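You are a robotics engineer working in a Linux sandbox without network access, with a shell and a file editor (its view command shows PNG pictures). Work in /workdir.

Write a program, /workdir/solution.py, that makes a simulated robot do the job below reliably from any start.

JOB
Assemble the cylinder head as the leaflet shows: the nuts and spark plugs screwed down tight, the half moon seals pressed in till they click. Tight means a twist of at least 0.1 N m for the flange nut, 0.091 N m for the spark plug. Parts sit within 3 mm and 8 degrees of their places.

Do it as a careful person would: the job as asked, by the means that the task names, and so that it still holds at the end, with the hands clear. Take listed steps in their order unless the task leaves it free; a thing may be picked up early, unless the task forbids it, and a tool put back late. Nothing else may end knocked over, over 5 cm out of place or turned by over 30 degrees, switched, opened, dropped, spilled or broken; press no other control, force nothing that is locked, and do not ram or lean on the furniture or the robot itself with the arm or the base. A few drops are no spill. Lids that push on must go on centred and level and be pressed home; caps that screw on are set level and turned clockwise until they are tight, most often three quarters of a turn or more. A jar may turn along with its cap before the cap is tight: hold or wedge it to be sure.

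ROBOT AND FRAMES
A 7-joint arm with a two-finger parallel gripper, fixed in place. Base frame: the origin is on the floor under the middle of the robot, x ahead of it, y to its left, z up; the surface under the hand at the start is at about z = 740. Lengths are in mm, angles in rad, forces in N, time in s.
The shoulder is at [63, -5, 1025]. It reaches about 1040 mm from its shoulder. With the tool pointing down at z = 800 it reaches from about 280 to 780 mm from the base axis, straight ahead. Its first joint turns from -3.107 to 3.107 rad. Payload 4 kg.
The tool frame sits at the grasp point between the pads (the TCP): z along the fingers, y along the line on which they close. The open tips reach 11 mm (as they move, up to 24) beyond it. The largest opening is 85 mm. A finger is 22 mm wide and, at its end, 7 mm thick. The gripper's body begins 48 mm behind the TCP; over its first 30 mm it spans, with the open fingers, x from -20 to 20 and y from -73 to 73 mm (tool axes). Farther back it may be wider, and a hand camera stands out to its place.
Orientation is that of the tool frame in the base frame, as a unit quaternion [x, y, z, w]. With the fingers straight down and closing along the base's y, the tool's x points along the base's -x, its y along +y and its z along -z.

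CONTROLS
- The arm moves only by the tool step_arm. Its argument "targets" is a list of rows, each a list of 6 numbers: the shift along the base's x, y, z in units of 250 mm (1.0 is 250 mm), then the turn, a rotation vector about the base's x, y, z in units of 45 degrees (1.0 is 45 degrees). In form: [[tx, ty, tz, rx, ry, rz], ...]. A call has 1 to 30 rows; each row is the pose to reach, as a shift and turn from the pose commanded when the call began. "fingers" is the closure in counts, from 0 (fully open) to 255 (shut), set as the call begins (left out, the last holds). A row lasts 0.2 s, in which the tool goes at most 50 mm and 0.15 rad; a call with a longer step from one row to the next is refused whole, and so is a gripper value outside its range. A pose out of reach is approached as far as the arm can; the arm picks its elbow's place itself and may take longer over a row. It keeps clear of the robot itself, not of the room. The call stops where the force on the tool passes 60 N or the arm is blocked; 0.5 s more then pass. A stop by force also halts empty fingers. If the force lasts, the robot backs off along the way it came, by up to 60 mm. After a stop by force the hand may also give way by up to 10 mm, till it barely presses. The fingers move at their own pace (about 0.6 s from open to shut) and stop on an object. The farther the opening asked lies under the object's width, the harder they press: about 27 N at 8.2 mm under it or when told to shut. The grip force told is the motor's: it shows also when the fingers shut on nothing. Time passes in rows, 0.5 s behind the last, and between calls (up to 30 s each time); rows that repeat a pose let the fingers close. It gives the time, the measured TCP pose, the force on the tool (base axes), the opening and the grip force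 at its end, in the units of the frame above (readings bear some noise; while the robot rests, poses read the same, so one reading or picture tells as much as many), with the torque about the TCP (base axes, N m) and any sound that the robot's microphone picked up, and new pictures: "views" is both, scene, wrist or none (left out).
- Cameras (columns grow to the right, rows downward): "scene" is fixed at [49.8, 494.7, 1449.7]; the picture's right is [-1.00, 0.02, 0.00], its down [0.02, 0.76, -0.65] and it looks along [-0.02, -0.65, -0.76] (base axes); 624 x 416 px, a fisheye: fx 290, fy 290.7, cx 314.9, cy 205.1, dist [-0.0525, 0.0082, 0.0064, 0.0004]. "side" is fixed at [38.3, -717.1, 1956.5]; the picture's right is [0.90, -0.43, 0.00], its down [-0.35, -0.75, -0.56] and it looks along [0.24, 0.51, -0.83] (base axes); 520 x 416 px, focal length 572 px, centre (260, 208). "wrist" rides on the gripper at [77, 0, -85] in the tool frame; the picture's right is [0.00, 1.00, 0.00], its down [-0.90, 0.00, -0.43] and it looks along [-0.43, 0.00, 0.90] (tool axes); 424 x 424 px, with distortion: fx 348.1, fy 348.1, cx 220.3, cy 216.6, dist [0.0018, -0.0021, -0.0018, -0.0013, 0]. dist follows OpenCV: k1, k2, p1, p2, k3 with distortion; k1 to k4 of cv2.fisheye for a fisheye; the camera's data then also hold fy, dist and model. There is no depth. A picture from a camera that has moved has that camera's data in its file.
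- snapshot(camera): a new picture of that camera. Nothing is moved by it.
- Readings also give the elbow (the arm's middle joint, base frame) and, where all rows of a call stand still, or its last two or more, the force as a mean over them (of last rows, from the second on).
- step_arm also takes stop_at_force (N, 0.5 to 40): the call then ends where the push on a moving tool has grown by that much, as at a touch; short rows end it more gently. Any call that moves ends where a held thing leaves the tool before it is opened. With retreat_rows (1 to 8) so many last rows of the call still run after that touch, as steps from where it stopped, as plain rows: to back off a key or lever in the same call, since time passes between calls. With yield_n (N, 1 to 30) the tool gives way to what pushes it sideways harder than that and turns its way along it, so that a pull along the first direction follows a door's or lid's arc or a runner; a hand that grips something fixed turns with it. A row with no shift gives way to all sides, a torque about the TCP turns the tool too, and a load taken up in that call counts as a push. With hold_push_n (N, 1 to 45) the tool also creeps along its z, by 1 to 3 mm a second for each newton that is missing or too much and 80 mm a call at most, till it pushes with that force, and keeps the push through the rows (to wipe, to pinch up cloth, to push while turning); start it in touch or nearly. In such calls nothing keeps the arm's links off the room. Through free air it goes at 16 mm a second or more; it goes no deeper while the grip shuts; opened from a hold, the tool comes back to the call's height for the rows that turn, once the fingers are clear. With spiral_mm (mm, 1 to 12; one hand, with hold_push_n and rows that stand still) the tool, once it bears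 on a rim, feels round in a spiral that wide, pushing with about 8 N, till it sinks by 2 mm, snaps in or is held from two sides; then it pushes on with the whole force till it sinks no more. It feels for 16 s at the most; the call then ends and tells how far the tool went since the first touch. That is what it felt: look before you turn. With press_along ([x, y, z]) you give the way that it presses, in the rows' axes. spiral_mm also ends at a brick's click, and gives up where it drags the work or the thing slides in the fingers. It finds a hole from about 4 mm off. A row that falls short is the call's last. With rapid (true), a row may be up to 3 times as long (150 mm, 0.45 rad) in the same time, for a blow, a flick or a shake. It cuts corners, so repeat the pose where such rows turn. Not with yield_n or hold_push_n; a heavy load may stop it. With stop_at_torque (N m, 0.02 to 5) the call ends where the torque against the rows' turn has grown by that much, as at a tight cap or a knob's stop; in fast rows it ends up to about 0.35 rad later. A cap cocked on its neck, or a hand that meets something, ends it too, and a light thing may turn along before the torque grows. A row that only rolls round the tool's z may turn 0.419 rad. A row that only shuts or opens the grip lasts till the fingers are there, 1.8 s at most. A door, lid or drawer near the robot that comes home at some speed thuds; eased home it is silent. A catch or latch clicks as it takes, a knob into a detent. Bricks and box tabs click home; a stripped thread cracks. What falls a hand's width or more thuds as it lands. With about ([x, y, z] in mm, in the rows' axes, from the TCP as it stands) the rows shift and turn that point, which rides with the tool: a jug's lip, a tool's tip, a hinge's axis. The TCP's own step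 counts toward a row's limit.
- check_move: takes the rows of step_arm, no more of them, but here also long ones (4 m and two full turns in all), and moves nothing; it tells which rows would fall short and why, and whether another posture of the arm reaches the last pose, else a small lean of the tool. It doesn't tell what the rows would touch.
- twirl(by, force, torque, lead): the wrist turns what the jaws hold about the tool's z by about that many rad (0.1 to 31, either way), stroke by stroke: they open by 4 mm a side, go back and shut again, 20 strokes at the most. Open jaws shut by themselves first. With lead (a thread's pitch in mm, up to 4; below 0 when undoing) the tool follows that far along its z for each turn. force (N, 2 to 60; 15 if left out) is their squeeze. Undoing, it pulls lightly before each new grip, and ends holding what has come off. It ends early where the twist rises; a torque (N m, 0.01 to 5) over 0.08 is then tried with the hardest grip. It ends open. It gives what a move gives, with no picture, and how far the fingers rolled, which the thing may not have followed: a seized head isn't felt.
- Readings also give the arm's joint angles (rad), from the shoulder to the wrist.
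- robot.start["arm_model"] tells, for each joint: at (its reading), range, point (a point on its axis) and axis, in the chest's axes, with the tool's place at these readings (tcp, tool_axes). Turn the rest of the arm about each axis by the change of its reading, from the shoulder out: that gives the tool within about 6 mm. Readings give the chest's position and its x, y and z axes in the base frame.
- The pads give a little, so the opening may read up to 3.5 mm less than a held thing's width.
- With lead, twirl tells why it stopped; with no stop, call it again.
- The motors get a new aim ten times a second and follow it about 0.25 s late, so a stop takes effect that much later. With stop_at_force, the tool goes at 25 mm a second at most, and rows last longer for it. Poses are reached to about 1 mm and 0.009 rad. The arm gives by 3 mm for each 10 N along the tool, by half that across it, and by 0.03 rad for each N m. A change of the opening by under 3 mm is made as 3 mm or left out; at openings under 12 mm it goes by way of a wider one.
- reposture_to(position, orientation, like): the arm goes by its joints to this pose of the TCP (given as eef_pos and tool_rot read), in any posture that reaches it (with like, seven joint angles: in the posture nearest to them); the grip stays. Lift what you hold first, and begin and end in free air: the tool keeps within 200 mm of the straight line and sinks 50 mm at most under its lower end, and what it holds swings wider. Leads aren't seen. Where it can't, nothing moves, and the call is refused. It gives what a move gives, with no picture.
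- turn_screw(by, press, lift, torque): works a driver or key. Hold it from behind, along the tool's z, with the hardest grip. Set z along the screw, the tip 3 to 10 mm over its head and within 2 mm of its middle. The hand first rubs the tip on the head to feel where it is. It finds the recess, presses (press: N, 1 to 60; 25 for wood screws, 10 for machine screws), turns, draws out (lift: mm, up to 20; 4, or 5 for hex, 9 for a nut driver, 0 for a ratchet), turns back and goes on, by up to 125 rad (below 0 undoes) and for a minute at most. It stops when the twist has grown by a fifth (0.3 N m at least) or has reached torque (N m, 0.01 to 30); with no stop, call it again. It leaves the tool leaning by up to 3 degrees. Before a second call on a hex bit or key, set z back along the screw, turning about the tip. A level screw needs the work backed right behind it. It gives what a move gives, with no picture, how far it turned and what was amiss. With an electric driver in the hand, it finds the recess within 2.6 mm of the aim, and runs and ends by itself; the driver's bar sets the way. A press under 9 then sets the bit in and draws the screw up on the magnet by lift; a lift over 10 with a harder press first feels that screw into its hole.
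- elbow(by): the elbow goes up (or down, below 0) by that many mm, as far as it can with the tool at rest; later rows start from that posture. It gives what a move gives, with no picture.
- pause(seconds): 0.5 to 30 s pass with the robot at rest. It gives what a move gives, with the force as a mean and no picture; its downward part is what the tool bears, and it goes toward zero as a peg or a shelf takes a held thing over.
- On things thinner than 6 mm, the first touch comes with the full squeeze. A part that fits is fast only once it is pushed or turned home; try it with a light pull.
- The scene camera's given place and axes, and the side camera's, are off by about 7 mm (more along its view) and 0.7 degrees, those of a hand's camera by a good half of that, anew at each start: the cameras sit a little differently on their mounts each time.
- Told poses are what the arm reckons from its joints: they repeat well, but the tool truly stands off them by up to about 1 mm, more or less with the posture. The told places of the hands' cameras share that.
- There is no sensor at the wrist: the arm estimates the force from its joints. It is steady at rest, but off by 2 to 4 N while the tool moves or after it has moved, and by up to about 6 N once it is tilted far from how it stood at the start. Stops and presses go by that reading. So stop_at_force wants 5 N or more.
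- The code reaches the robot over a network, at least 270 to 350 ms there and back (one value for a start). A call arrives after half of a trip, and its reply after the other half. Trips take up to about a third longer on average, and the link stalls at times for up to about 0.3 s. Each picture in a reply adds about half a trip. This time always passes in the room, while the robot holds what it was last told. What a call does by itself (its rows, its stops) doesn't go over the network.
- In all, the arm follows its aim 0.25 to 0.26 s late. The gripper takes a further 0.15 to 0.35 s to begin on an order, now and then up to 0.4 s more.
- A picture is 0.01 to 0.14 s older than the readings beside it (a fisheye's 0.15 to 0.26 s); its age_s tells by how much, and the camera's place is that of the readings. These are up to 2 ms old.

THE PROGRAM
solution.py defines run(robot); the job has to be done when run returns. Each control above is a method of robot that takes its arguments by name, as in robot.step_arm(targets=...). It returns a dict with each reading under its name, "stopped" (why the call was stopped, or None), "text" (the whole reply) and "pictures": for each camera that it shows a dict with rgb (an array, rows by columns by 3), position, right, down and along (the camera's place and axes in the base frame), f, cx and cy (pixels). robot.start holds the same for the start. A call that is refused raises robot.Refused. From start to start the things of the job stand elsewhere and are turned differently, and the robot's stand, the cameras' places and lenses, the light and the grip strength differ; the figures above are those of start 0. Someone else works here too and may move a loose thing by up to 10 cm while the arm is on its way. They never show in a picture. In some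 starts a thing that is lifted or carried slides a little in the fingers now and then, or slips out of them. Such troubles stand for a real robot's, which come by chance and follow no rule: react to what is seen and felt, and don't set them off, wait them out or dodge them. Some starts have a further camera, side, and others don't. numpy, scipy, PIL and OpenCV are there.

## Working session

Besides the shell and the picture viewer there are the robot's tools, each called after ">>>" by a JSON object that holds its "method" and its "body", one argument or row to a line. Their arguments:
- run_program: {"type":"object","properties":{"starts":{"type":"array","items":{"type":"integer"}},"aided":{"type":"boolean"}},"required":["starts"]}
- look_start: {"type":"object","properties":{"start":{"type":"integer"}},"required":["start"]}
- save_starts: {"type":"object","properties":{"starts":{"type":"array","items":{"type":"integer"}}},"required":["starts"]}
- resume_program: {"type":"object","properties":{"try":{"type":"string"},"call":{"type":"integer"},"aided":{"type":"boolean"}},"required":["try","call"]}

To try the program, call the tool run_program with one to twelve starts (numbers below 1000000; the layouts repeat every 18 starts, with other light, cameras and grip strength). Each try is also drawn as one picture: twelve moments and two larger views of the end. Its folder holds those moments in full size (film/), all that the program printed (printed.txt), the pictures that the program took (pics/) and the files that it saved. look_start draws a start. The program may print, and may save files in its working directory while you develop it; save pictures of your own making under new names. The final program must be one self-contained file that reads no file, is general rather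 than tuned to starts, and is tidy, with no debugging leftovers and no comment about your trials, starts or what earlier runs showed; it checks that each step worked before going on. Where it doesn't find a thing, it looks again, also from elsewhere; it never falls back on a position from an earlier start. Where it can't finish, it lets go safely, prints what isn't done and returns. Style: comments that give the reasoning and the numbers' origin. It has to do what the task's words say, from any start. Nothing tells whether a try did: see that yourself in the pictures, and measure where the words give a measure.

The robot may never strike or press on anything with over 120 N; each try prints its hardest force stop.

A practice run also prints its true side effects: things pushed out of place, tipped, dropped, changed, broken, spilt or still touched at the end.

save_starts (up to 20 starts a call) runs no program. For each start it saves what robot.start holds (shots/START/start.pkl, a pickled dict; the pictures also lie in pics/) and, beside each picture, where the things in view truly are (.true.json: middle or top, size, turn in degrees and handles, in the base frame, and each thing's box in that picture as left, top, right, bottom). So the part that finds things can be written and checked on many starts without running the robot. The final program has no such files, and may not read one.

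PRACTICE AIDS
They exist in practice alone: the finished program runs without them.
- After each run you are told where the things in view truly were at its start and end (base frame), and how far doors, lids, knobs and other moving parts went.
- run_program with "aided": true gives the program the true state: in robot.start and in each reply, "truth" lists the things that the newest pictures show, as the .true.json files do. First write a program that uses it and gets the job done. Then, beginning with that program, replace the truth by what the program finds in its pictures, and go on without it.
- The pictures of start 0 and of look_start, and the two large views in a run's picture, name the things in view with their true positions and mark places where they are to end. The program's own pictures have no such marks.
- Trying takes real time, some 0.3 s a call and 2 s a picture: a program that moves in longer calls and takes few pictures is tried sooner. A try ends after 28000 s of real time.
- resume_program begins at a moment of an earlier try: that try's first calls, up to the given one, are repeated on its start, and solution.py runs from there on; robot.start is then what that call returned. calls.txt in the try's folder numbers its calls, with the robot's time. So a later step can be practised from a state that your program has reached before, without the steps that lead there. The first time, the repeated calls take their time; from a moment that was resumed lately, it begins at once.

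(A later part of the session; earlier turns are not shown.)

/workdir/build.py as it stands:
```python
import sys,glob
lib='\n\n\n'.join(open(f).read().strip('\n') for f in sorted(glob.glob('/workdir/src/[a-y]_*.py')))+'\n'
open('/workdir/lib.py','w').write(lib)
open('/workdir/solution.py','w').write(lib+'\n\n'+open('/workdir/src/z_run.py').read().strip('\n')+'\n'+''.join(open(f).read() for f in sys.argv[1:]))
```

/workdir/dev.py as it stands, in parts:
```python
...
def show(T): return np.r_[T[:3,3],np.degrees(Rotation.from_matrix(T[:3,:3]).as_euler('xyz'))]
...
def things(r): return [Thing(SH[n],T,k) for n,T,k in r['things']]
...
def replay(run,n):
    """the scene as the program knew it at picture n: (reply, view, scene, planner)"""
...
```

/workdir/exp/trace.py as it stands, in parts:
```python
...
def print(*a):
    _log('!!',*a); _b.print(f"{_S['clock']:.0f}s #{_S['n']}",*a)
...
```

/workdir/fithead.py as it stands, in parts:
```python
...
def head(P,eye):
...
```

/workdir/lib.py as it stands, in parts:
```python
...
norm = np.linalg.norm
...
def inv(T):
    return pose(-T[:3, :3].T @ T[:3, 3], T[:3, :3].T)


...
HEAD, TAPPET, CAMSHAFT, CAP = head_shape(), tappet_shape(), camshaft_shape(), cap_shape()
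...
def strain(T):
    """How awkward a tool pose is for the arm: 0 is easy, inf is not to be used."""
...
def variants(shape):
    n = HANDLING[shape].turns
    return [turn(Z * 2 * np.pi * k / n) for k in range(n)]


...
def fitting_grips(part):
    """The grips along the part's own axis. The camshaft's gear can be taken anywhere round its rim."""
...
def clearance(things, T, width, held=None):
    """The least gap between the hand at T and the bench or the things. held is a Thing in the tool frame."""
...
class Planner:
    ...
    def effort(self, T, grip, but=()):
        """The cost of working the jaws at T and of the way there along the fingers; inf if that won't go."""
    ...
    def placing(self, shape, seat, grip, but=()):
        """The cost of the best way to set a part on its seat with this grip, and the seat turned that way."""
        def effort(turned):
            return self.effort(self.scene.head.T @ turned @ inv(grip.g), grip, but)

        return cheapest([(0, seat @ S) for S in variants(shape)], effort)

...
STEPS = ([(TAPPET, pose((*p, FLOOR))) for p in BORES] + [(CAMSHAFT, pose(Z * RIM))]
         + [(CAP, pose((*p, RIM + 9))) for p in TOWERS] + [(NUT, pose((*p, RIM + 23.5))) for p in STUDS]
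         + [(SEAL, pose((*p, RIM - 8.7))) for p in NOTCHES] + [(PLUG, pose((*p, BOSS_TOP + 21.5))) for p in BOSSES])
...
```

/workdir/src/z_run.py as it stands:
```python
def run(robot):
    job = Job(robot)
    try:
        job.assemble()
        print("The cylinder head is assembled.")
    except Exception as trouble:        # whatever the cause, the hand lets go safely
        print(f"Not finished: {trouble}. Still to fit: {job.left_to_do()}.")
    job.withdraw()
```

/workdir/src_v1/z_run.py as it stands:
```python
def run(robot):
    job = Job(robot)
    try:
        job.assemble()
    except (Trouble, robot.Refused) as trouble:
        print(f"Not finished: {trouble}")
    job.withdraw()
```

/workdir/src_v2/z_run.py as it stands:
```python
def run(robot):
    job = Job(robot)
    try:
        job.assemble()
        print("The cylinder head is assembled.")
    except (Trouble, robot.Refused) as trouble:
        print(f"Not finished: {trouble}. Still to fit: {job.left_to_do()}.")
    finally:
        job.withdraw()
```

>>> {"method": "run_program", "body": {
  "starts": [39,40,41,42,43,44],
  "aided": true
}}

```text
start 39: the program ran to its end; ended at 682 s after 150 calls; force stops 0; side effects: none; picture: runs/039_start39/film.png
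truly, at the start (base frame, mm): cylinder head middle [410.0, -17.0, 803.0], turned -92.0 degrees; bucket tappet middle [405.0, 330.0, 761.0], turned 56.0 degrees; bucket tappet middle [415.0, 260.0, 761.0], turned -92.0 degrees; bucket tappet middle [481.0, 329.0, 761.0], turned -92.0 degrees; bucket tappet middle [468.0, 286.0, 761.0], turned -102.0 degrees; camshaft middle [450.0, -235.0, 781.0], turned 0.0 degrees; cam bearing cap middle [409.0, -447.0, 749.0], turned 140.0 degrees; cam bearing cap middle [396.0, -332.0, 758.0], turned -99.0 degrees; flange nut middle [495.0, -307.0, 754.0], turned 150.0 degrees; flange nut middle [543.0, 66.0, 745.0], turned -79.0 degrees; flange nut middle [338.0, -370.0, 754.0], turned -40.0 degrees; flange nut middle [533.0, -463.0, 745.0], turned -12.0 degrees; spark plug middle [342.0, 332.0, 782.0], turned -92.0 degrees; spark plug middle [340.0, 262.0, 782.0], turned -92.0 degrees; half moon seal middle [422.0, 199.0, 750.0], turned -178.0 degrees; half moon seal middle [275.0, 236.0, 749.0], turned 38.0 degrees
truly, at the end (base frame, mm): cylinder head middle [410.0, -17.0, 803.0], turned -92.0 degrees; bucket tappet middle [433.0, -65.0, 813.0], turned -76.0 degrees; bucket tappet middle [436.0, 29.0, 813.0], turned -38.0 degrees; bucket tappet middle [437.0, 85.0, 813.0], turned -35.0 degrees; bucket tappet middle [431.0, -121.0, 813.0], turned 123.0 degrees; camshaft middle [434.0, -18.0, 838.0], turned 88.0 degrees; cam bearing cap middle [432.0, -93.0, 847.0], turned 88.0 degrees; cam bearing cap middle [436.0, 57.0, 847.0], turned 88.0 degrees; flange nut middle [411.0, 58.0, 862.0], turned -135.0 degrees; flange nut middle [543.0, 66.0, 745.0], turned -79.0 degrees; flange nut middle [338.0, -370.0, 754.0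], turned -40.0 degrees; flange nut middle [533.0, -463.0, 745.0], turned -12.0 degrees; spark plug middle [342.0, 332.0, 782.0], turned -92.0 degrees; spark plug middle [340.0, 262.0, 782.0], turned -92.0 degrees; half moon seal middle [422.0, 199.0, 750.0], turned -178.0 degrees; half moon seal middle [275.0, 236.0, 749.0], turned 38.0 degrees
387s #109 Trying again: the bearing cap is no longer where it was.
474s #138 Trying again: DROPPED from [-75. -26. 146.].
682s #150 FITTED
682s #150 done

start 40: the program ran to its end; ended at 1366 s after 318 calls; force stops 0; side effects: cam nut on the floor; picture: runs/039_start40/film.png
truly, at the start (base frame, mm): cylinder head middle [410.0, -382.0, 803.0], turned 64.0 degrees; bucket tappet middle [600.0, -146.0, 761.0], turned -71.0 degrees; bucket tappet middle [555.0, -161.0, 761.0], turned -141.0 degrees; bucket tappet middle [647.0, -193.0, 761.0], turned 86.0 degrees; bucket tappet middle [595.0, -212.0, 761.0], turned -141.0 degrees; camshaft middle [223.0, -555.0, 781.0], turned -45.0 degrees; cam bearing cap middle [131.0, -407.0, 749.0], turned 161.0 degrees; cam bearing cap middle [-33.0, -604.0, 749.0], turned -147.0 degrees; flange nut middle [129.0, -607.0, 754.0], turned -30.0 degrees; flange nut middle [257.0, -687.0, 754.0], turned -1.0 degrees; flange nut middle [245.0, -790.0, 745.0], turned 83.0 degrees; flange nut middle [40.0, -709.0, 745.0], turned 69.0 degrees; spark plug middle [562.0, -59.0, 782.0], turned -141.0 degrees; spark plug middle [508.0, -103.0, 782.0], turned -141.0 degrees; half moon seal middle [458.0, -79.0, 749.0], turned -139.0 degrees; half moon seal middle [750.0, -193.0, 750.0], turned 153.0 degrees
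truly, at the end (base frame, mm): cylinder head middle [410.0, -382.0, 803.0], turned 64.0 degrees; bucket tappet middle [433.0, -279.0, 813.0], turned -168.0 degrees; bucket tappet middle [343.0, -464.0, 813.0], turned 115.0 degrees; bucket tappet middle [409.0, -329.0, 813.0], turned -6.0 degrees; bucket tappet middle [368.0, -414.0, 813.0], turned 132.0 degrees; camshaft middle [388.0, -372.0, 838.0], turned 64.0 degrees; cam bearing cap middle [421.0, -304.0, 847.0], turned 64.0 degrees; cam bearing cap middle [355.0, -440.0, 847.0], turned -116.0 degrees; flange nut middle [391.0, -405.0, 820.0], turned -93.0 degrees; flange nut middle [257.0, -687.0, 754.0], turned -1.0 degrees; flange nut middle [245.0, -790.0, 745.0], turned 83.0 degrees; flange nut middle [-540.0, -64.0, 7.0], turned -128.0 degrees; spark plug middle [562.0, -59.0, 782.0], turned -141.0 degrees; spark plug middle [508.0, -103.0, 782.0], turned -141.0 degrees; half moon seal middle [458.0, -79.0, 749.0], turned -139.0 degrees; half moon seal middle [750.0, -193.0, 750.0], turned 153.0 degrees
495s #144 Trying again: the flange nut is no longer where it was.
528s #156 Trying again: DROPPED from [117.  22. 149.].
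546s #161 near False [(array([117.,  21.,  80.]), 0)]
643s #184 RECOVERED
650s #187 Trying again: DROPPED from [-29. -17. 154.].
667s #192 near False [(array([-29., -18.,  80.]), 0)]
704s #201 Trying again: a flange nut lies where the hand can't get at it.
747s #206 Trying again: a flange nut lies where the hand can't get at it.
791s #211 Trying again: a flange nut lies where the hand can't get at it.
835s #216 Trying again: a flange nut lies where the hand can't get at it.
986s #249 Trying again: a flange nut lies where the hand can't get at it.
1032s #254 Trying again: a flange nut lies where the hand can't get at it.
1076s #259 Trying again: a flange nut lies where the hand can't get at it.
1125s #264 Trying again: a flange nut lies where the hand can't get at it.
1171s #269 Trying again: a flange nut lies where the hand can't get at it.
1200s #270 STUCK the flange nut could not be fitted
1227s #278 RECOVERED
1236s #281 Trying again: DROPPED from [ -6.  29. 149.].
1251s #286 near False [(array([-29., -18.,  80.]), 0)]
1366s #318 STUCK no flange nut is to be found
1366s #318 done

start 41: the program ran to its end; ended at 677 s after 144 calls; force stops 0; side effects: none; picture: runs/039_start41/film.png
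truly, at the start (base frame, mm): cylinder head middle [358.0, -60.0, 803.0], turned -97.0 degrees; bucket tappet middle [365.0, 245.0, 761.0], turned -90.0 degrees; bucket tappet middle [370.0, 191.0, 761.0], turned 26.0 degrees; bucket tappet middle [430.0, 245.0, 761.0], turned -90.0 degrees; bucket tappet middle [430.0, 175.0, 761.0], turned -90.0 degrees; camshaft middle [400.0, -335.0, 781.0], turned 0.0 degrees; cam bearing cap middle [290.0, -569.0, 749.0], turned 7.0 degrees; cam bearing cap middle [494.0, -424.0, 758.0], turned -30.0 degrees; flange nut middle [435.0, -431.0, 754.0], turned 78.0 degrees; flange nut middle [512.0, -175.0, 745.0], turned -156.0 degrees; flange nut middle [553.0, -512.0, 745.0], turned -66.0 degrees; flange nut middle [407.0, -550.0, 745.0], turned -136.0 degrees; spark plug middle [290.0, 245.0, 782.0], turned -90.0 degrees; spark plug middle [290.0, 175.0, 782.0], turned -90.0 degrees; half moon seal middle [216.0, 234.0, 749.0], turned 180.0 degrees; half moon seal middle [570.0, 148.0, 749.0], turned -15.0 degrees
truly, at the end (base frame, mm): cylinder head middle [358.0, -60.0, 803.0], turned -97.0 degrees; bucket tappet middle [369.0, -166.0, 813.0], turned 127.0 degrees; bucket tappet middle [395.0, 39.0, 813.0], turned 71.0 degrees; bucket tappet middle [376.0, -110.0, 813.0], turned 136.0 degrees; bucket tappet middle [388.0, -16.0, 813.0], turned -39.0 degrees; camshaft middle [382.0, -64.0, 838.0], turned 83.0 degrees; cam bearing cap middle [373.0, -138.0, 847.0], turned -97.0 degrees; cam bearing cap middle [392.0, 12.0, 847.0], turned 83.0 degrees; flange nut middle [435.0, -431.0, 754.0], turned 78.0 degrees; flange nut middle [512.0, -175.0, 745.0], turned -156.0 degrees; flange nut middle [367.0, 15.0, 862.0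], turned -25.0 degrees; flange nut middle [407.0, -550.0, 745.0], turned -136.0 degrees; spark plug middle [290.0, 245.0, 782.0], turned -90.0 degrees; spark plug middle [290.0, 175.0, 782.0], turned -90.0 degrees; half moon seal middle [216.0, 234.0, 749.0], turned 180.0 degrees; half moon seal middle [570.0, 148.0, 749.0], turned -15.0 degrees
467s #132 Trying again: DROPPED from [-75. -25. 158.].
676s #144 FITTED
676s #144 done

start 42: the program ran to its end; ended at 1686 s after 428 calls; force stops 0; side effects: none; picture: runs/039_start42/film.png
truly, at the start (base frame, mm): cylinder head middle [486.0, 321.0, 803.0], turned -45.0 degrees; bucket tappet middle [191.0, 537.0, 761.0], turned -45.0 degrees; bucket tappet middle [221.0, 504.0, 761.0], turned -145.0 degrees; bucket tappet middle [237.0, 583.0, 761.0], turned -45.0 degrees; bucket tappet middle [278.0, 548.0, 761.0], turned 56.0 degrees; camshaft middle [626.0, 152.0, 781.0], turned 45.0 degrees; cam bearing cap middle [837.0, 119.0, 754.0], turned -126.0 degrees; cam bearing cap middle [791.0, 160.0, 758.0], turned 137.0 degrees; flange nut middle [629.0, 82.0, 754.0], turned -54.0 degrees; flange nut middle [599.0, -56.0, 745.0], turned -34.0 degrees; flange nut middle [469.0, 55.0, 745.0], turned -19.0 degrees; flange nut middle [752.0, 81.0, 754.0], turned -2.0 degrees; spark plug middle [138.0, 484.0, 782.0], turned -45.0 degrees; spark plug middle [187.0, 435.0, 782.0], turned -45.0 degrees; half moon seal middle [338.0, 717.0, 749.0], turned 164.0 degrees; half moon seal middle [150.0, 383.0, 749.0], turned 64.0 degrees
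truly, at the end (base frame, mm): cylinder head middle [486.0, 321.0, 803.0], turned -45.0 degrees; bucket tappet middle [431.0, 411.0, 813.0], turned -8.0 degrees; bucket tappet middle [470.0, 371.0, 813.0], turned 101.0 degrees; bucket tappet middle [536.0, 304.0, 813.0], turned -165.0 degrees; bucket tappet middle [576.0, 264.0, 813.0], turned -56.0 degrees; camshaft middle [503.0, 338.0, 838.0], turned 135.0 degrees; cam bearing cap middle [451.0, 390.0, 847.0], turned 134.0 degrees; cam bearing cap middle [557.0, 284.0, 847.0], turned -45.0 degrees; flange nut middle [629.0, 82.0, 754.0], turned -54.0 degrees; flange nut middle [544.0, 338.0, 822.0], turned 134.0 degrees; flange nut middle [469.0, 55.0, 745.0], turned -19.0 degrees; flange nut middle [587.0, 291.0, 822.0], turned -121.0 degrees; spark plug middle [138.0, 484.0, 782.0], turned -45.0 degrees; spark plug middle [187.0, 435.0, 782.0], turned -45.0 degrees; half moon seal middle [338.0, 717.0, 749.0], turned 164.0 degrees; half moon seal middle [150.0, 383.0, 749.0], turned 64.0 degrees
406s #114 Trying again: the bearing cap slipped out of the jaws.
415s #117 near True []
569s #167 Trying again: the bearing cap slipped out of the jaws.
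577s #170 near True []
600s #177 Trying again: the bearing cap slipped out of the jaws.
610s #180 near True []
765s #228 Trying again: DROPPED from [ 96.   3. 151.].
781s #233 near False [(array([93., 26., 82.]), 96)]
814s #241 Trying again: a flange nut lies where the hand can't get at it.
839s #246 Trying again: a flange nut lies where the hand can't get at it.
865s #251 Trying again: a flange nut lies where the hand can't get at it.
893s #256 Trying again: a flange nut lies where the hand can't get at it.
1014s #289 Trying again: a flange nut lies where the hand can't get at it.
1039s #294 Trying again: a flange nut lies where the hand can't get at it.
1066s #299 Trying again: a flange nut lies where the hand can't get at it.
1092s #304 Trying again: a flange nut lies where the hand can't get at it.
1118s #309 Trying again: a flange nut lies where the hand can't get at it.
1148s #314 Trying again: a flange nut lies where the hand can't get at it.
1174s #319 Trying again: a flange nut lies where the hand can't get at it.
1186s #320 STUCK the flange nut could not be fitted
1214s #328 RECOVERED
1222s #331 Trying again: DROPPED from [  1.  37. 160.].
1240s #336 near False [(array([29., 29., 82.]), 96), (array([93., 27., 82.]), 96)]
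1277s #345 Trying again: a flange nut lies where the hand can't get at it.
1305s #350 Trying again: a flange nut lies where the hand can't get at it.
1334s #355 Trying again: a flange nut lies where the hand can't get at it.
1362s #360 Trying again: a flange nut lies where the hand can't get at it.
1510s #397 Trying again: a flange nut lies where the hand can't get at it.
1537s #402 Trying again: a flange nut lies where the hand can't get at it.
1562s #407 Trying again: a flange nut lies where the hand can't get at it.
1592s #412 Trying again: a flange nut lies where the hand can't get at it.
1620s #417 Trying again: a flange nut lies where the hand can't get at it.
1646s #422 Trying again: a flange nut lies where the hand can't get at it.
1674s #427 Trying again: a flange nut lies where the hand can't get at it.
1686s #428 STUCK the flange nut could not be fitted
1686s #428 done

start 43: the program ran to its end; ended at 1591 s after 549 calls; force stops 0; side effects: none; picture: runs/039_start43/film.png
truly, at the start (base frame, mm): cylinder head middle [441.0, -119.0, 803.0], turned 97.0 degrees; bucket tappet middle [416.0, 196.0, 761.0], turned -89.0 degrees; bucket tappet middle [402.0, 138.0, 761.0], turned -171.0 degrees; bucket tappet middle [481.0, 196.0, 761.0], turned -89.0 degrees; bucket tappet middle [481.0, 126.0, 761.0], turned -89.0 degrees; camshaft middle [450.0, -385.0, 781.0], turned 0.0 degrees; cam bearing cap middle [588.0, -519.0, 758.0], turned 33.0 degrees; cam bearing cap middle [467.0, -583.0, 749.0], turned 63.0 degrees; flange nut middle [433.0, -456.0, 754.0], turned -77.0 degrees; flange nut middle [390.0, -630.0, 745.0], turned -159.0 degrees; flange nut middle [302.0, -582.0, 745.0], turned -156.0 degrees; flange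 nut middle [461.0, -497.0, 754.0], turned 140.0 degrees; spark plug middle [341.0, 195.0, 782.0], turned -89.0 degrees; spark plug middle [341.0, 125.0, 782.0], turned -89.0 degrees; half moon seal middle [601.0, 254.0, 749.0], turned -164.0 degrees; half moon seal middle [604.0, 112.0, 749.0], turned 33.0 degrees
truly, at the end (base frame, mm): cylinder head middle [441.0, -119.0, 803.0], turned 97.0 degrees; bucket tappet middle [423.0, -168.0, 813.0], turned 164.0 degrees; bucket tappet middle [405.0, -19.0, 813.0], turned 77.0 degrees; bucket tappet middle [412.0, -75.0, 813.0], turned 173.0 degrees; bucket tappet middle [429.0, -224.0, 813.0], turned 175.0 degrees; camshaft middle [417.0, -122.0, 838.0], turned 97.0 degrees; cam bearing cap middle [574.0, -168.0, 749.0], turned -134.0 degrees; cam bearing cap middle [467.0, -583.0, 749.0], turned 63.0 degrees; flange nut middle [433.0, -456.0, 754.0], turned -77.0 degrees; flange nut middle [390.0, -630.0, 745.0], turned -159.0 degrees; flange nut middle [302.0, -582.0, 745.0], turned -156.0 degrees; flange nut middle [461.0, -497.0, 754.0], turned 140.0 degrees; spark plug middle [341.0, 195.0, 782.0], turned -89.0 degrees; spark plug middle [341.0, 125.0, 782.0], turned -89.0 degrees; half moon seal middle [601.0, 254.0, 749.0], turned -164.0 degrees; half moon seal middle [604.0, 112.0, 749.0], turned 33.0 degrees
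152s #37 Trying again: the tappet slipped out of the jaws.
160s #40 near True []
377s #107 Trying again: the bearing cap slipped out of the jaws.
385s #110 near True []
509s #151 Trying again: a bearing cap won't stand upright.
621s #192 Trying again: a bearing cap won't stand upright.
731s #233 Trying again: a bearing cap won't stand upright.
842s #274 Trying again: a bearing cap won't stand upright.
953s #315 Trying again: a bearing cap won't stand upright.
1065s #356 Trying again: a bearing cap won't stand upright.
1174s #397 Trying again: a bearing cap won't stand upright.
1287s #438 Trying again: a bearing cap won't stand upright.
1399s #479 Trying again: a bearing cap won't stand upright.
1509s #520 Trying again: a bearing cap won't stand upright.
1586s #547 Trying again: the bearing cap slipped out of the jaws.
1588s #548 Not finished: the bearing cap could not be fitted. Still to fit: 2 x bearing cap, 4 x flange nut, 2 x half moon seal, 2 x spark plug.
1590s #549 end

start 44: the program ran to its end; ended at 1382 s after 259 calls; force stops 0; side effects: none; picture: runs/039_start44/film.png
truly, at the start (base frame, mm): cylinder head middle [370.0, 342.0, 803.0], turned -57.0 degrees; bucket tappet middle [146.0, 565.0, 761.0], turned -124.0 degrees; bucket tappet middle [205.0, 523.0, 761.0], turned -45.0 degrees; bucket tappet middle [202.0, 619.0, 761.0], turned -45.0 degrees; bucket tappet middle [231.0, 567.0, 761.0], turned 75.0 degrees; camshaft middle [590.0, 187.0, 781.0], turned 45.0 degrees; cam bearing cap middle [718.0, 87.0, 756.0], turned 18.0 degrees; cam bearing cap middle [683.0, -8.0, 749.0], turned 133.0 degrees; flange nut middle [651.0, 156.0, 754.0], turned -45.0 degrees; flange nut middle [784.0, 187.0, 754.0], turned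 47.0 degrees; flange nut middle [463.0, 149.0, 745.0], turned 53.0 degrees; flange nut middle [752.0, 218.0, 754.0], turned -17.0 degrees; spark plug middle [103.0, 520.0, 782.0], turned -45.0 degrees; spark plug middle [152.0, 470.0, 782.0], turned -45.0 degrees; half moon seal middle [474.0, 445.0, 749.0], turned 32.0 degrees; half moon seal middle [27.0, 550.0, 749.0], turned -180.0 degrees
truly, at the end (base frame, mm): cylinder head middle [370.0, 342.0, 803.0], turned -57.0 degrees; bucket tappet middle [365.0, 395.0, 813.0], turned -83.0 degrees; bucket tappet middle [416.0, 316.0, 813.0], turned -4.0 degrees; bucket tappet middle [446.0, 268.0, 813.0], turned 24.0 degrees; bucket tappet middle [335.0, 442.0, 813.0], turned 124.0 degrees; camshaft middle [391.0, 355.0, 838.0], turned 123.0 degrees; cam bearing cap middle [432.0, 292.0, 847.0], turned 123.0 degrees; cam bearing cap middle [350.0, 419.0, 847.0], turned -57.0 degrees; flange nut middle [651.0, 156.0, 754.0], turned -45.0 degrees; flange nut middle [784.0, 187.0, 754.0], turned 47.0 degrees; flange nut middle [329.0, 404.0, 862.0], turned 132.0 degrees; flange nut middle [432.0, 342.0, 820.0], turned 33.0 degrees; spark plug middle [103.0, 520.0, 782.0], turned -45.0 degrees; spark plug middle [152.0, 470.0, 782.0], turned -45.0 degrees; half moon seal middle [474.0, 445.0, 749.0], turned 32.0 degrees; half moon seal middle [27.0, 550.0, 749.0], turned -180.0 degrees
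495s #144 Trying again: DROPPED from [ 33.  28. 146.].
510s #149 near False [(array([213., -51.,   5.]), 0), (array([34., 27., 80.]), 0)]
541s #157 Trying again: a flange nut lies where the hand can't get at it.
586s #162 Trying again: a flange nut lies where the hand can't get at it.
632s #167 Trying again: a flange nut lies where the hand can't get at it.
678s #172 Trying again: a flange nut lies where the hand can't get at it.
724s #177 Trying again: a flange nut lies where the hand can't get at it.
872s #210 Trying again: a flange nut lies where the hand can't get at it.
919s #215 Trying again: a flange nut lies where the hand can't get at it.
965s #220 Trying again: a flange nut lies where the hand can't get at it.
1010s #225 Trying again: a flange nut lies where the hand can't get at it.
1057s #230 Trying again: a flange nut lies where the hand can't get at it.
1102s #235 Trying again: a flange nut lies where the hand can't get at it.
1134s #236 STUCK the flange nut could not be fitted
1164s #244 RECOVERED
1172s #247 Trying again: DROPPED from [-75. -27. 157.].
1382s #259 FITTED
1382s #259 done
```

```bash
cd /workdir; cat lg.sh; ./lg.sh 039_start43 98 152 210 | grep -v "go<look\|scan (" | cut -c1-210
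```

```text
#!/bin/bash
# lg.sh run first last : compact log between two call numbers
awk -v a=$2 -v b=$3 '/^#[0-9]+ /{n=substr($1,2)+0} n>=a&&n<=b' /workdir/runs/$1/log.txt | sed 's/  */ /g; s/stop_at_force/sf/; s/stopped in row [0-9]*: //; s/the force on the tool changed by as much as was asked/TOUCH/; s/ mean force.*\]$//; s/ ([0-9.]*s cpu)//; s/\[ /[/g; s/ \]/]/g; s/<fetch//; s/{.fingers.: 0} //' | grep -v "^ scan: *$" | cut -c1-${4:-190}
#98 346s look_from_above<portray<<lambda> 15 [70.8 -18. 257.7] F [-0. 0.6 1.6] w 85.2 PIC
#99 348s look_from_above<portray<<lambda> 6 [-101.1 -87. 241.2] F [1.7 -0. 3.2] w 85.2 PIC
#100 352s look_from_above<portray<<lambda> 15 [-101.7 9.4 251.] F [0.6 -0.7 2.9] w 85.2 PIC
 review: was bearing cap [586.6 -517.3 766.1 11.5 -3.1 33.1] m0.67 TRUE d=[1.4 -1.7 -8.1] yaw 33.0 tilt 0 
 now bearing cap [587.8 -519.3 758. 0. -0.1 -147.] m0.71 TRUE d=[0.2 0.3 -0.] yaw 33.0 tilt 0
 direct: None
 restaging: (array([-4.3, -0. , 19.4, 172. , 0. , 90.]), np.float64(28.0), np.float64(0.5252128910371022), array([1.37, -0.14, 28.8]))
#103 369s go<reach_for<pick 21 {'fingers': 171} [-413.4 -123.3 59.4] F [-0.2 1.6 1.7] w 28.0 PIC
 fit reach_for bearing cap n1 d=[-0.3 -0.7 -0.3 0.4 -0. 0.1] m0.78 seen121
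#104 372s reach_for<pick 9 {'sf': 8} [-420.1 -126.1 13.6] F [0.2 0.4 1.1] w 28.0 
#105 373s jaws<pick 1 {'fingers': 237} [-420. -126.3 13.6] F [0.2 1. 2.2] w 18.0 PIC
 in_hand: [-0.4 0. 0.9 0.4 0.1 0.1] m0.76 TRUE d=[0.5 0.5 -0.] yaw 33.0 tilt 0
#106 375s pick<_install_on 3 [-419.5 -126.3 43.6] F [-0.4 0.1 -0.7] w 18.0 
 putting_down: [581.9 -188.7 768.8 180. -8. -19.9]
#107 377s go<put_down 23 [-415.7 -122.3 158.4] F [0.5 0.8 2.1] w 6.0 the held thing left the tool
!! Trying again: the bearing cap slipped out of the jaws.
#108 379s recover<_install_on 3 [-411.7 -120.3 188.8] F [1.4 1.3 0.6] w 6.0 
 scan: bearing cap [575. -528.5 757.4 -0.6 0.2 123.3] m0.63 TRUE d=[-0. -0.5 0.6] yaw -57.0 tilt 0
 seek: True
!! near True []
 review: was bearing cap [575. -528.5 757.4 -0.6 0.2 123.3] m0.63 TRUE d=[-0. -0.5 0.6] yaw -57.0 tilt 0 
 now bearing cap [575.2 -528.8 758. -0.1 0.1 123.3] m0.72 TRUE d=[-0.2 -0.2 -0.] yaw -57.0 tilt 0
 direct: None
 restaging: (array([-4. , 0. , 10.9, -180. , 7.9, -180.]), np.float64(78.0), np.float64(0.5882715330155737), array([1.45, -0.14, 20.9]))
#114 406s go<reach_for<pick 3 {'fingers': 22} [-421.1 -109.2 60.3] F [-0.1 0.2 1.4] w 78.4 PIC
 fit reach_for bearing cap n1 d=[0.1 0.2 -0.6 -0.3 0.1 -0.1] m0.72 seen160
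#115 408s reach_for<pick 9 {'sf': 8} [-427.1 -113.1 16.9] F [0.9 0.9 1.1] w 78.4 
#116 410s jaws<pick 1 {'fingers': 88} [-427.3 -113.2 13.2] F [1.1 2.9 0.9] w 68.0 PIC
 in_hand: [-0.1 0.1 0.6 0.5 -0.2 -0.3] m0.68 TRUE d=[0.4 -0.4 -0.] yaw -57.0 tilt 1
#117 412s pick<_install_on 3 [-427.1 -113.3 43.5] F [0.7 0.5 1.4] w 68.0 
 putting_down: [582.5 -164.8 761.1 180. -8. -17.5]
#118 418s go<put_down 25 [-63.1 -162.5 28.7] F [1.3 1.2 0.7] w 68.0 
#119 420s put_down<_install_on 12 {'sf': 7} [-63.3 -162.1 4.3] F [1.6 0. 2.4] w 68.0 TOUCH
#120 422s jaws<release<put_down 1 {'fingers': 22} [-63.1 -161.1 7.5] F [1.3 -0.1 1.6] w 78.4
#121 423s release<put_down 3 [-61. -155.6 52.9] F [-0.4 0.7 2.] w 78.4 
 review: was bearing cap [579.9 -164. 749.2 0. 0.4 162.7] m2.00 TRUE d=[0.1 0. -0.2] yaw -17.0 tilt 0 
 now bearing cap [579.5 -164.7 749. -0. -0. 162.7] m0.67 TRUE d=[0.5 0.7 -0.] yaw -17.0 tilt 0
 direct: None
 restaging: (array([0.3, 0. , 19.4, 172. , 0. , -90.]), np.float64(28.0), np.float64(0.6236274733011041), array([1.37, 0.14, 28.25]))
#124 434s go<reach_for<pick 4 {'fingers': 171} [-57. -159. 49.4] F [-0.3 1. 0.7] w 28.8 PIC
 fit reach_for bearing cap n1 d=[-0. 0.1 -0.3 -0.1 -0.5 -0.3] m0.74 seen142
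#125 437s reach_for<pick 9 {'sf': 8} [-62.8 -156. 4.1] F [1.1 0.3 0.5] w 28.8 
#126 439s jaws<pick 1 {'fingers': 237} [-62.8 -156.1 3.7] F [0.9 0.3 0.7] w 18.0 PIC
 in_hand: [-0.2 -0.1 0.7 0.4 -0.5 0.4] m0.71 TRUE d=[-0.2 0.5 -0.] yaw -18.0 tilt 0
#127 441s pick<_install_on 3 [-62.2 -155.8 33.7] F [1.9 -0.1 1.1] w 18.0 
 putting_down: [581.4 -165.5 768.2 180. 8. -47.5]
#128 448s go<put_down 29 [-60.3 -156.5 28.3] F [0.2 -0.6 0.3] w 18.0 
#129 450s put_down<_install_on 12 {'sf': 7} [-60.2 -157.2 3.6] F [-0.7 1. 1.9] w 18.0 TOUCH
#130 452s jaws<release<put_down 1 {'fingers': 171} [-60.4 -157.4 4.1] F [-0.8 0.8 1.7] w 27.6
#131 453s release<put_down 3 [-65. -161.2 49.3] F [1. 0.2 0.5] w 27.6 
 review: was bearing cap [580.5 -164.1 748.9 0.1 0.1 42.5] m2.00 TRUE d=[0.5 0.1 0.1] yaw -138.0 tilt 0 
 now bearing cap [580.5 -164.2 749. 0. -0. 42.3] m0.69 TRUE d=[0.5 0.2 -0.] yaw -138.0 tilt 0
 direct: None
 restaging: (array([-4. , 0. , 19.4, -180. , 0. , -90.]), np.float64(28.0), np.float64(0.5142985756130553), array([1.35, 0. , 28.41]))
#134 467s go<reach_for<pick 19 {'fingers': 171} [-64.8 -160.2 49.8] F [0.2 -0.1 1.] w 28.0 PIC
 fit reach_for bearing cap n1 d=[0.4 0.1 -0.1 -0.4 -0.2 0.1] m0.74 seen136
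#135 470s reach_for<pick 9 {'sf': 8} [-64.9 -159.8 4.4] F [-0.9 0.3 2.] w 28.0 
#136 472s jaws<pick 1 {'fingers': 237} [-64.9 -159.8 4.2] F [-1. 0.4 2.1] w 18.0 PIC
 in_hand: [-0.1 0. 0.8 0.2 0.2 -0.2] m0.74 TRUE d=[-0. 0.4 -0.] yaw -138.0 tilt 0
#137 473s pick<_install_on 3 [-64.5 -159.7 34.2] F [1.2 -0. -0.1] w 18.0 
 putting_down: [582.7 -167. 768.7 180. 0. -47.5]
#138 475s go<put_down 2 [-64.4 -160.1 28.7] F [-0.5 0.4 1.5] w 18.0 
#139 478s put_down<_install_on 12 {'sf': 7} [-64.5 -160.2 4.2] F [1. -0.1 3.7] w 18.0 TOUCH
#140 479s jaws<release<put_down 1 {'fingers': 171} [-64.5 -160.2 4.6] F [1.1 -0.1 3.5] w 27.6
#141 481s release<put_down 4 [-64.9 -159.6 50.7] F [0.8 1.8 1.3] w 27.6 
 review: was bearing cap [580.3 -164.1 749. 0.3 -0. 42.6] m2.00 TRUE d=[-0.3 0.1 -0.] yaw -137.0 tilt 0 
 now bearing cap [580.1 -164.2 749. -0. 0. 42.7] m0.69 TRUE d=[-0.1 0.2 -0.] yaw -137.0 tilt 0
 direct: None
 restaging: (array([-4. , 0. , 19.4, 180. , 0. , -90.]), np.float64(28.0), np.float64(0.5133497011709794), array([1.35, 0. , 28.4]))
#144 495s go<reach_for<pick 19 {'fingers': 171} [-64. -160.4 49.6] F [2.1 -1.6 0.8] w 28.4 PIC
 fit reach_for bearing cap n1 d=[0.2 0.2 -0.1 -0.3 -0.5 -0.1] m0.71 seen143
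#145 498s reach_for<pick 9 {'sf': 8} [-65. -159.9 4.3] F [1.7 0.8 2.3] w 28.4 
#146 500s jaws<pick 1 {'fingers': 237} [-65.1 -160. 4.1] F [1.8 0.7 2.7] w 18.0 PIC
 in_hand: [-0.2 0. 0.8 -0.1 -0.2 0.1] m0.73 TRUE d=[0. 0.4 0.] yaw -137.0 tilt 0
#147 502s pick<_install_on 3 [-64.7 -160.4 34.5] F [1.5 1. 0.8] w 18.0 
 putting_down: [583. -167.2 768.6 180. 0. -47.5]
#148 503s go<put_down 2 [-64.7 -159.4 28.3] F [0. 0.9 0.5] w 18.0 
#149 506s put_down<_install_on 12 {'sf': 7} [-65. -161.2 4.1] F [1.3 1.4 2.6] w 18.0 TOUCH
#150 507s jaws<release<put_down 1 {'fingers': 171} [-65. -161.1 4.5] F [1.5 1.2 1.9] w 27.6
#151 509s release<put_down 3 [-65.4 -160.5 49.7] F [1.4 0.2 -0.3] w 27.6 
!! Trying again: a bearing cap won't stand upright.
#152 510s recover<_install_on 3 [-64.7 -160.6 79.4] F [1.6 1.1 0.7] w 27.6 
```

```bash
cd /workdir && python build.py exp/trace.py && cat > tmp/q5.py <<'EOF'
import sys; sys.path.insert(0,'exp')
from dev import *
r,v,sc,pl=replay('039_start43',144)
B=inv(sc.head.T)
for t in sc.furniture+sc.loose: print(t.shape.name,show(B@t.T).round(),round(t.merit,2))
part=min(sc.loose,key=lambda t:norm(t.at-[580,-164,749]))
seat=STEPS[5][1]
for g in fitting_grips(part):
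    print(show(g.T).round(),g.cost,pl.effort(g.T,g,[part]),pl.placing(CAP,seat,g)[0],g.g[2,2],[(t.shape.name,round(clearance([t],g.T,g.opening),1)) for t in sc.things([part]) if clearance([t],g.T,g.opening)<2.9])
    for S in variants(CAP):
        T=sc.head.T@seat@S@inv(g.g); print('     ',strain(T),[(t.shape.name,round(clearance([t],T,g.opening),1)) for t in sc.things() if clearance([t],T,g.opening)<5])
EOF
./py tmp/q5.py
```

```text
leaflet [ -87. -207.   -0.   -0.   -0.  180.] 0.83
camshaft's board [-266.   -2.   -0.   -0.    0.  -97.] 0.66
plugs' board [276. -67.  -0.  -0.  -0. 174.] 0.85
bearing cap [-464.    3.    8.    1.   -0.  -34.] 0.58
half moon seal [ 352. -227.    6.   -3.   -1.  -82.] 0.64
half moon seal [ 211. -213.    9.   27.   -2.  -63.] 0.66
half moon seal [ 617. -284.    7. -179.    3.   83.] 0.51
spark plug [323.  39.  43.   0.   0. -36.] 0.56
flange nut [-502.   84.    1.   -2.   -2. -104.] 0.51
flange nut [-443.  167.    6.   -1.   -0. -107.] 0.33
flange nut [ 592. -283.   15.   97.   -2. -179.] 0.44
spark plug [253.  46.  43.  -0.   1. -95.] 0.5
flange nut [-377.   -0.   12. -165.   11.  -48.] 0.55
flange nut [-334.   22.   15.   -0.    2.  -75.] 0.53
bearing cap [ -61. -158.    9.    0.    0.  -54.] 0.69
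[ 580. -164.  760. -180.   -0. -137.] 0.21856705711476382 inf 0.046183558538781685 -0.9999999999999991 [('cylinder head', np.float64(1.3))]
      0.04617305365000033 []
      0.237757180186441 []
[ 580. -164.  760. -180.   -0. -137.] 1.0185670571147638 inf 0.046183558538781685 -0.9999999999999991 [('cylinder head', np.float64(-0.1))]
      0.04617305365000033 [('cylinder head', np.float64(4.8))]
      0.237757180186441 [('cylinder head', np.float64(4.8))]
[ 580. -164.  760.  180.    0.   43.] 0.05521086119885542 inf 0.046183558538781734 -0.9999999999999991 [('cylinder head', np.float64(1.3)), ('leaflet', np.float64(0.9))]
      0.237757180186441 []
      0.046173053650000406 []
[ 580. -164.  760.  180.    0.   43.] 0.8552108611988555 inf 0.046183558538781734 -0.9999999999999991 [('cylinder head', np.float64(-0.1)), ('leaflet', np.float64(0.9))]
      0.237757180186441 [('cylinder head', np.float64(4.8))]
      0.046173053650000406 [('cylinder head', np.float64(4.8))]
```

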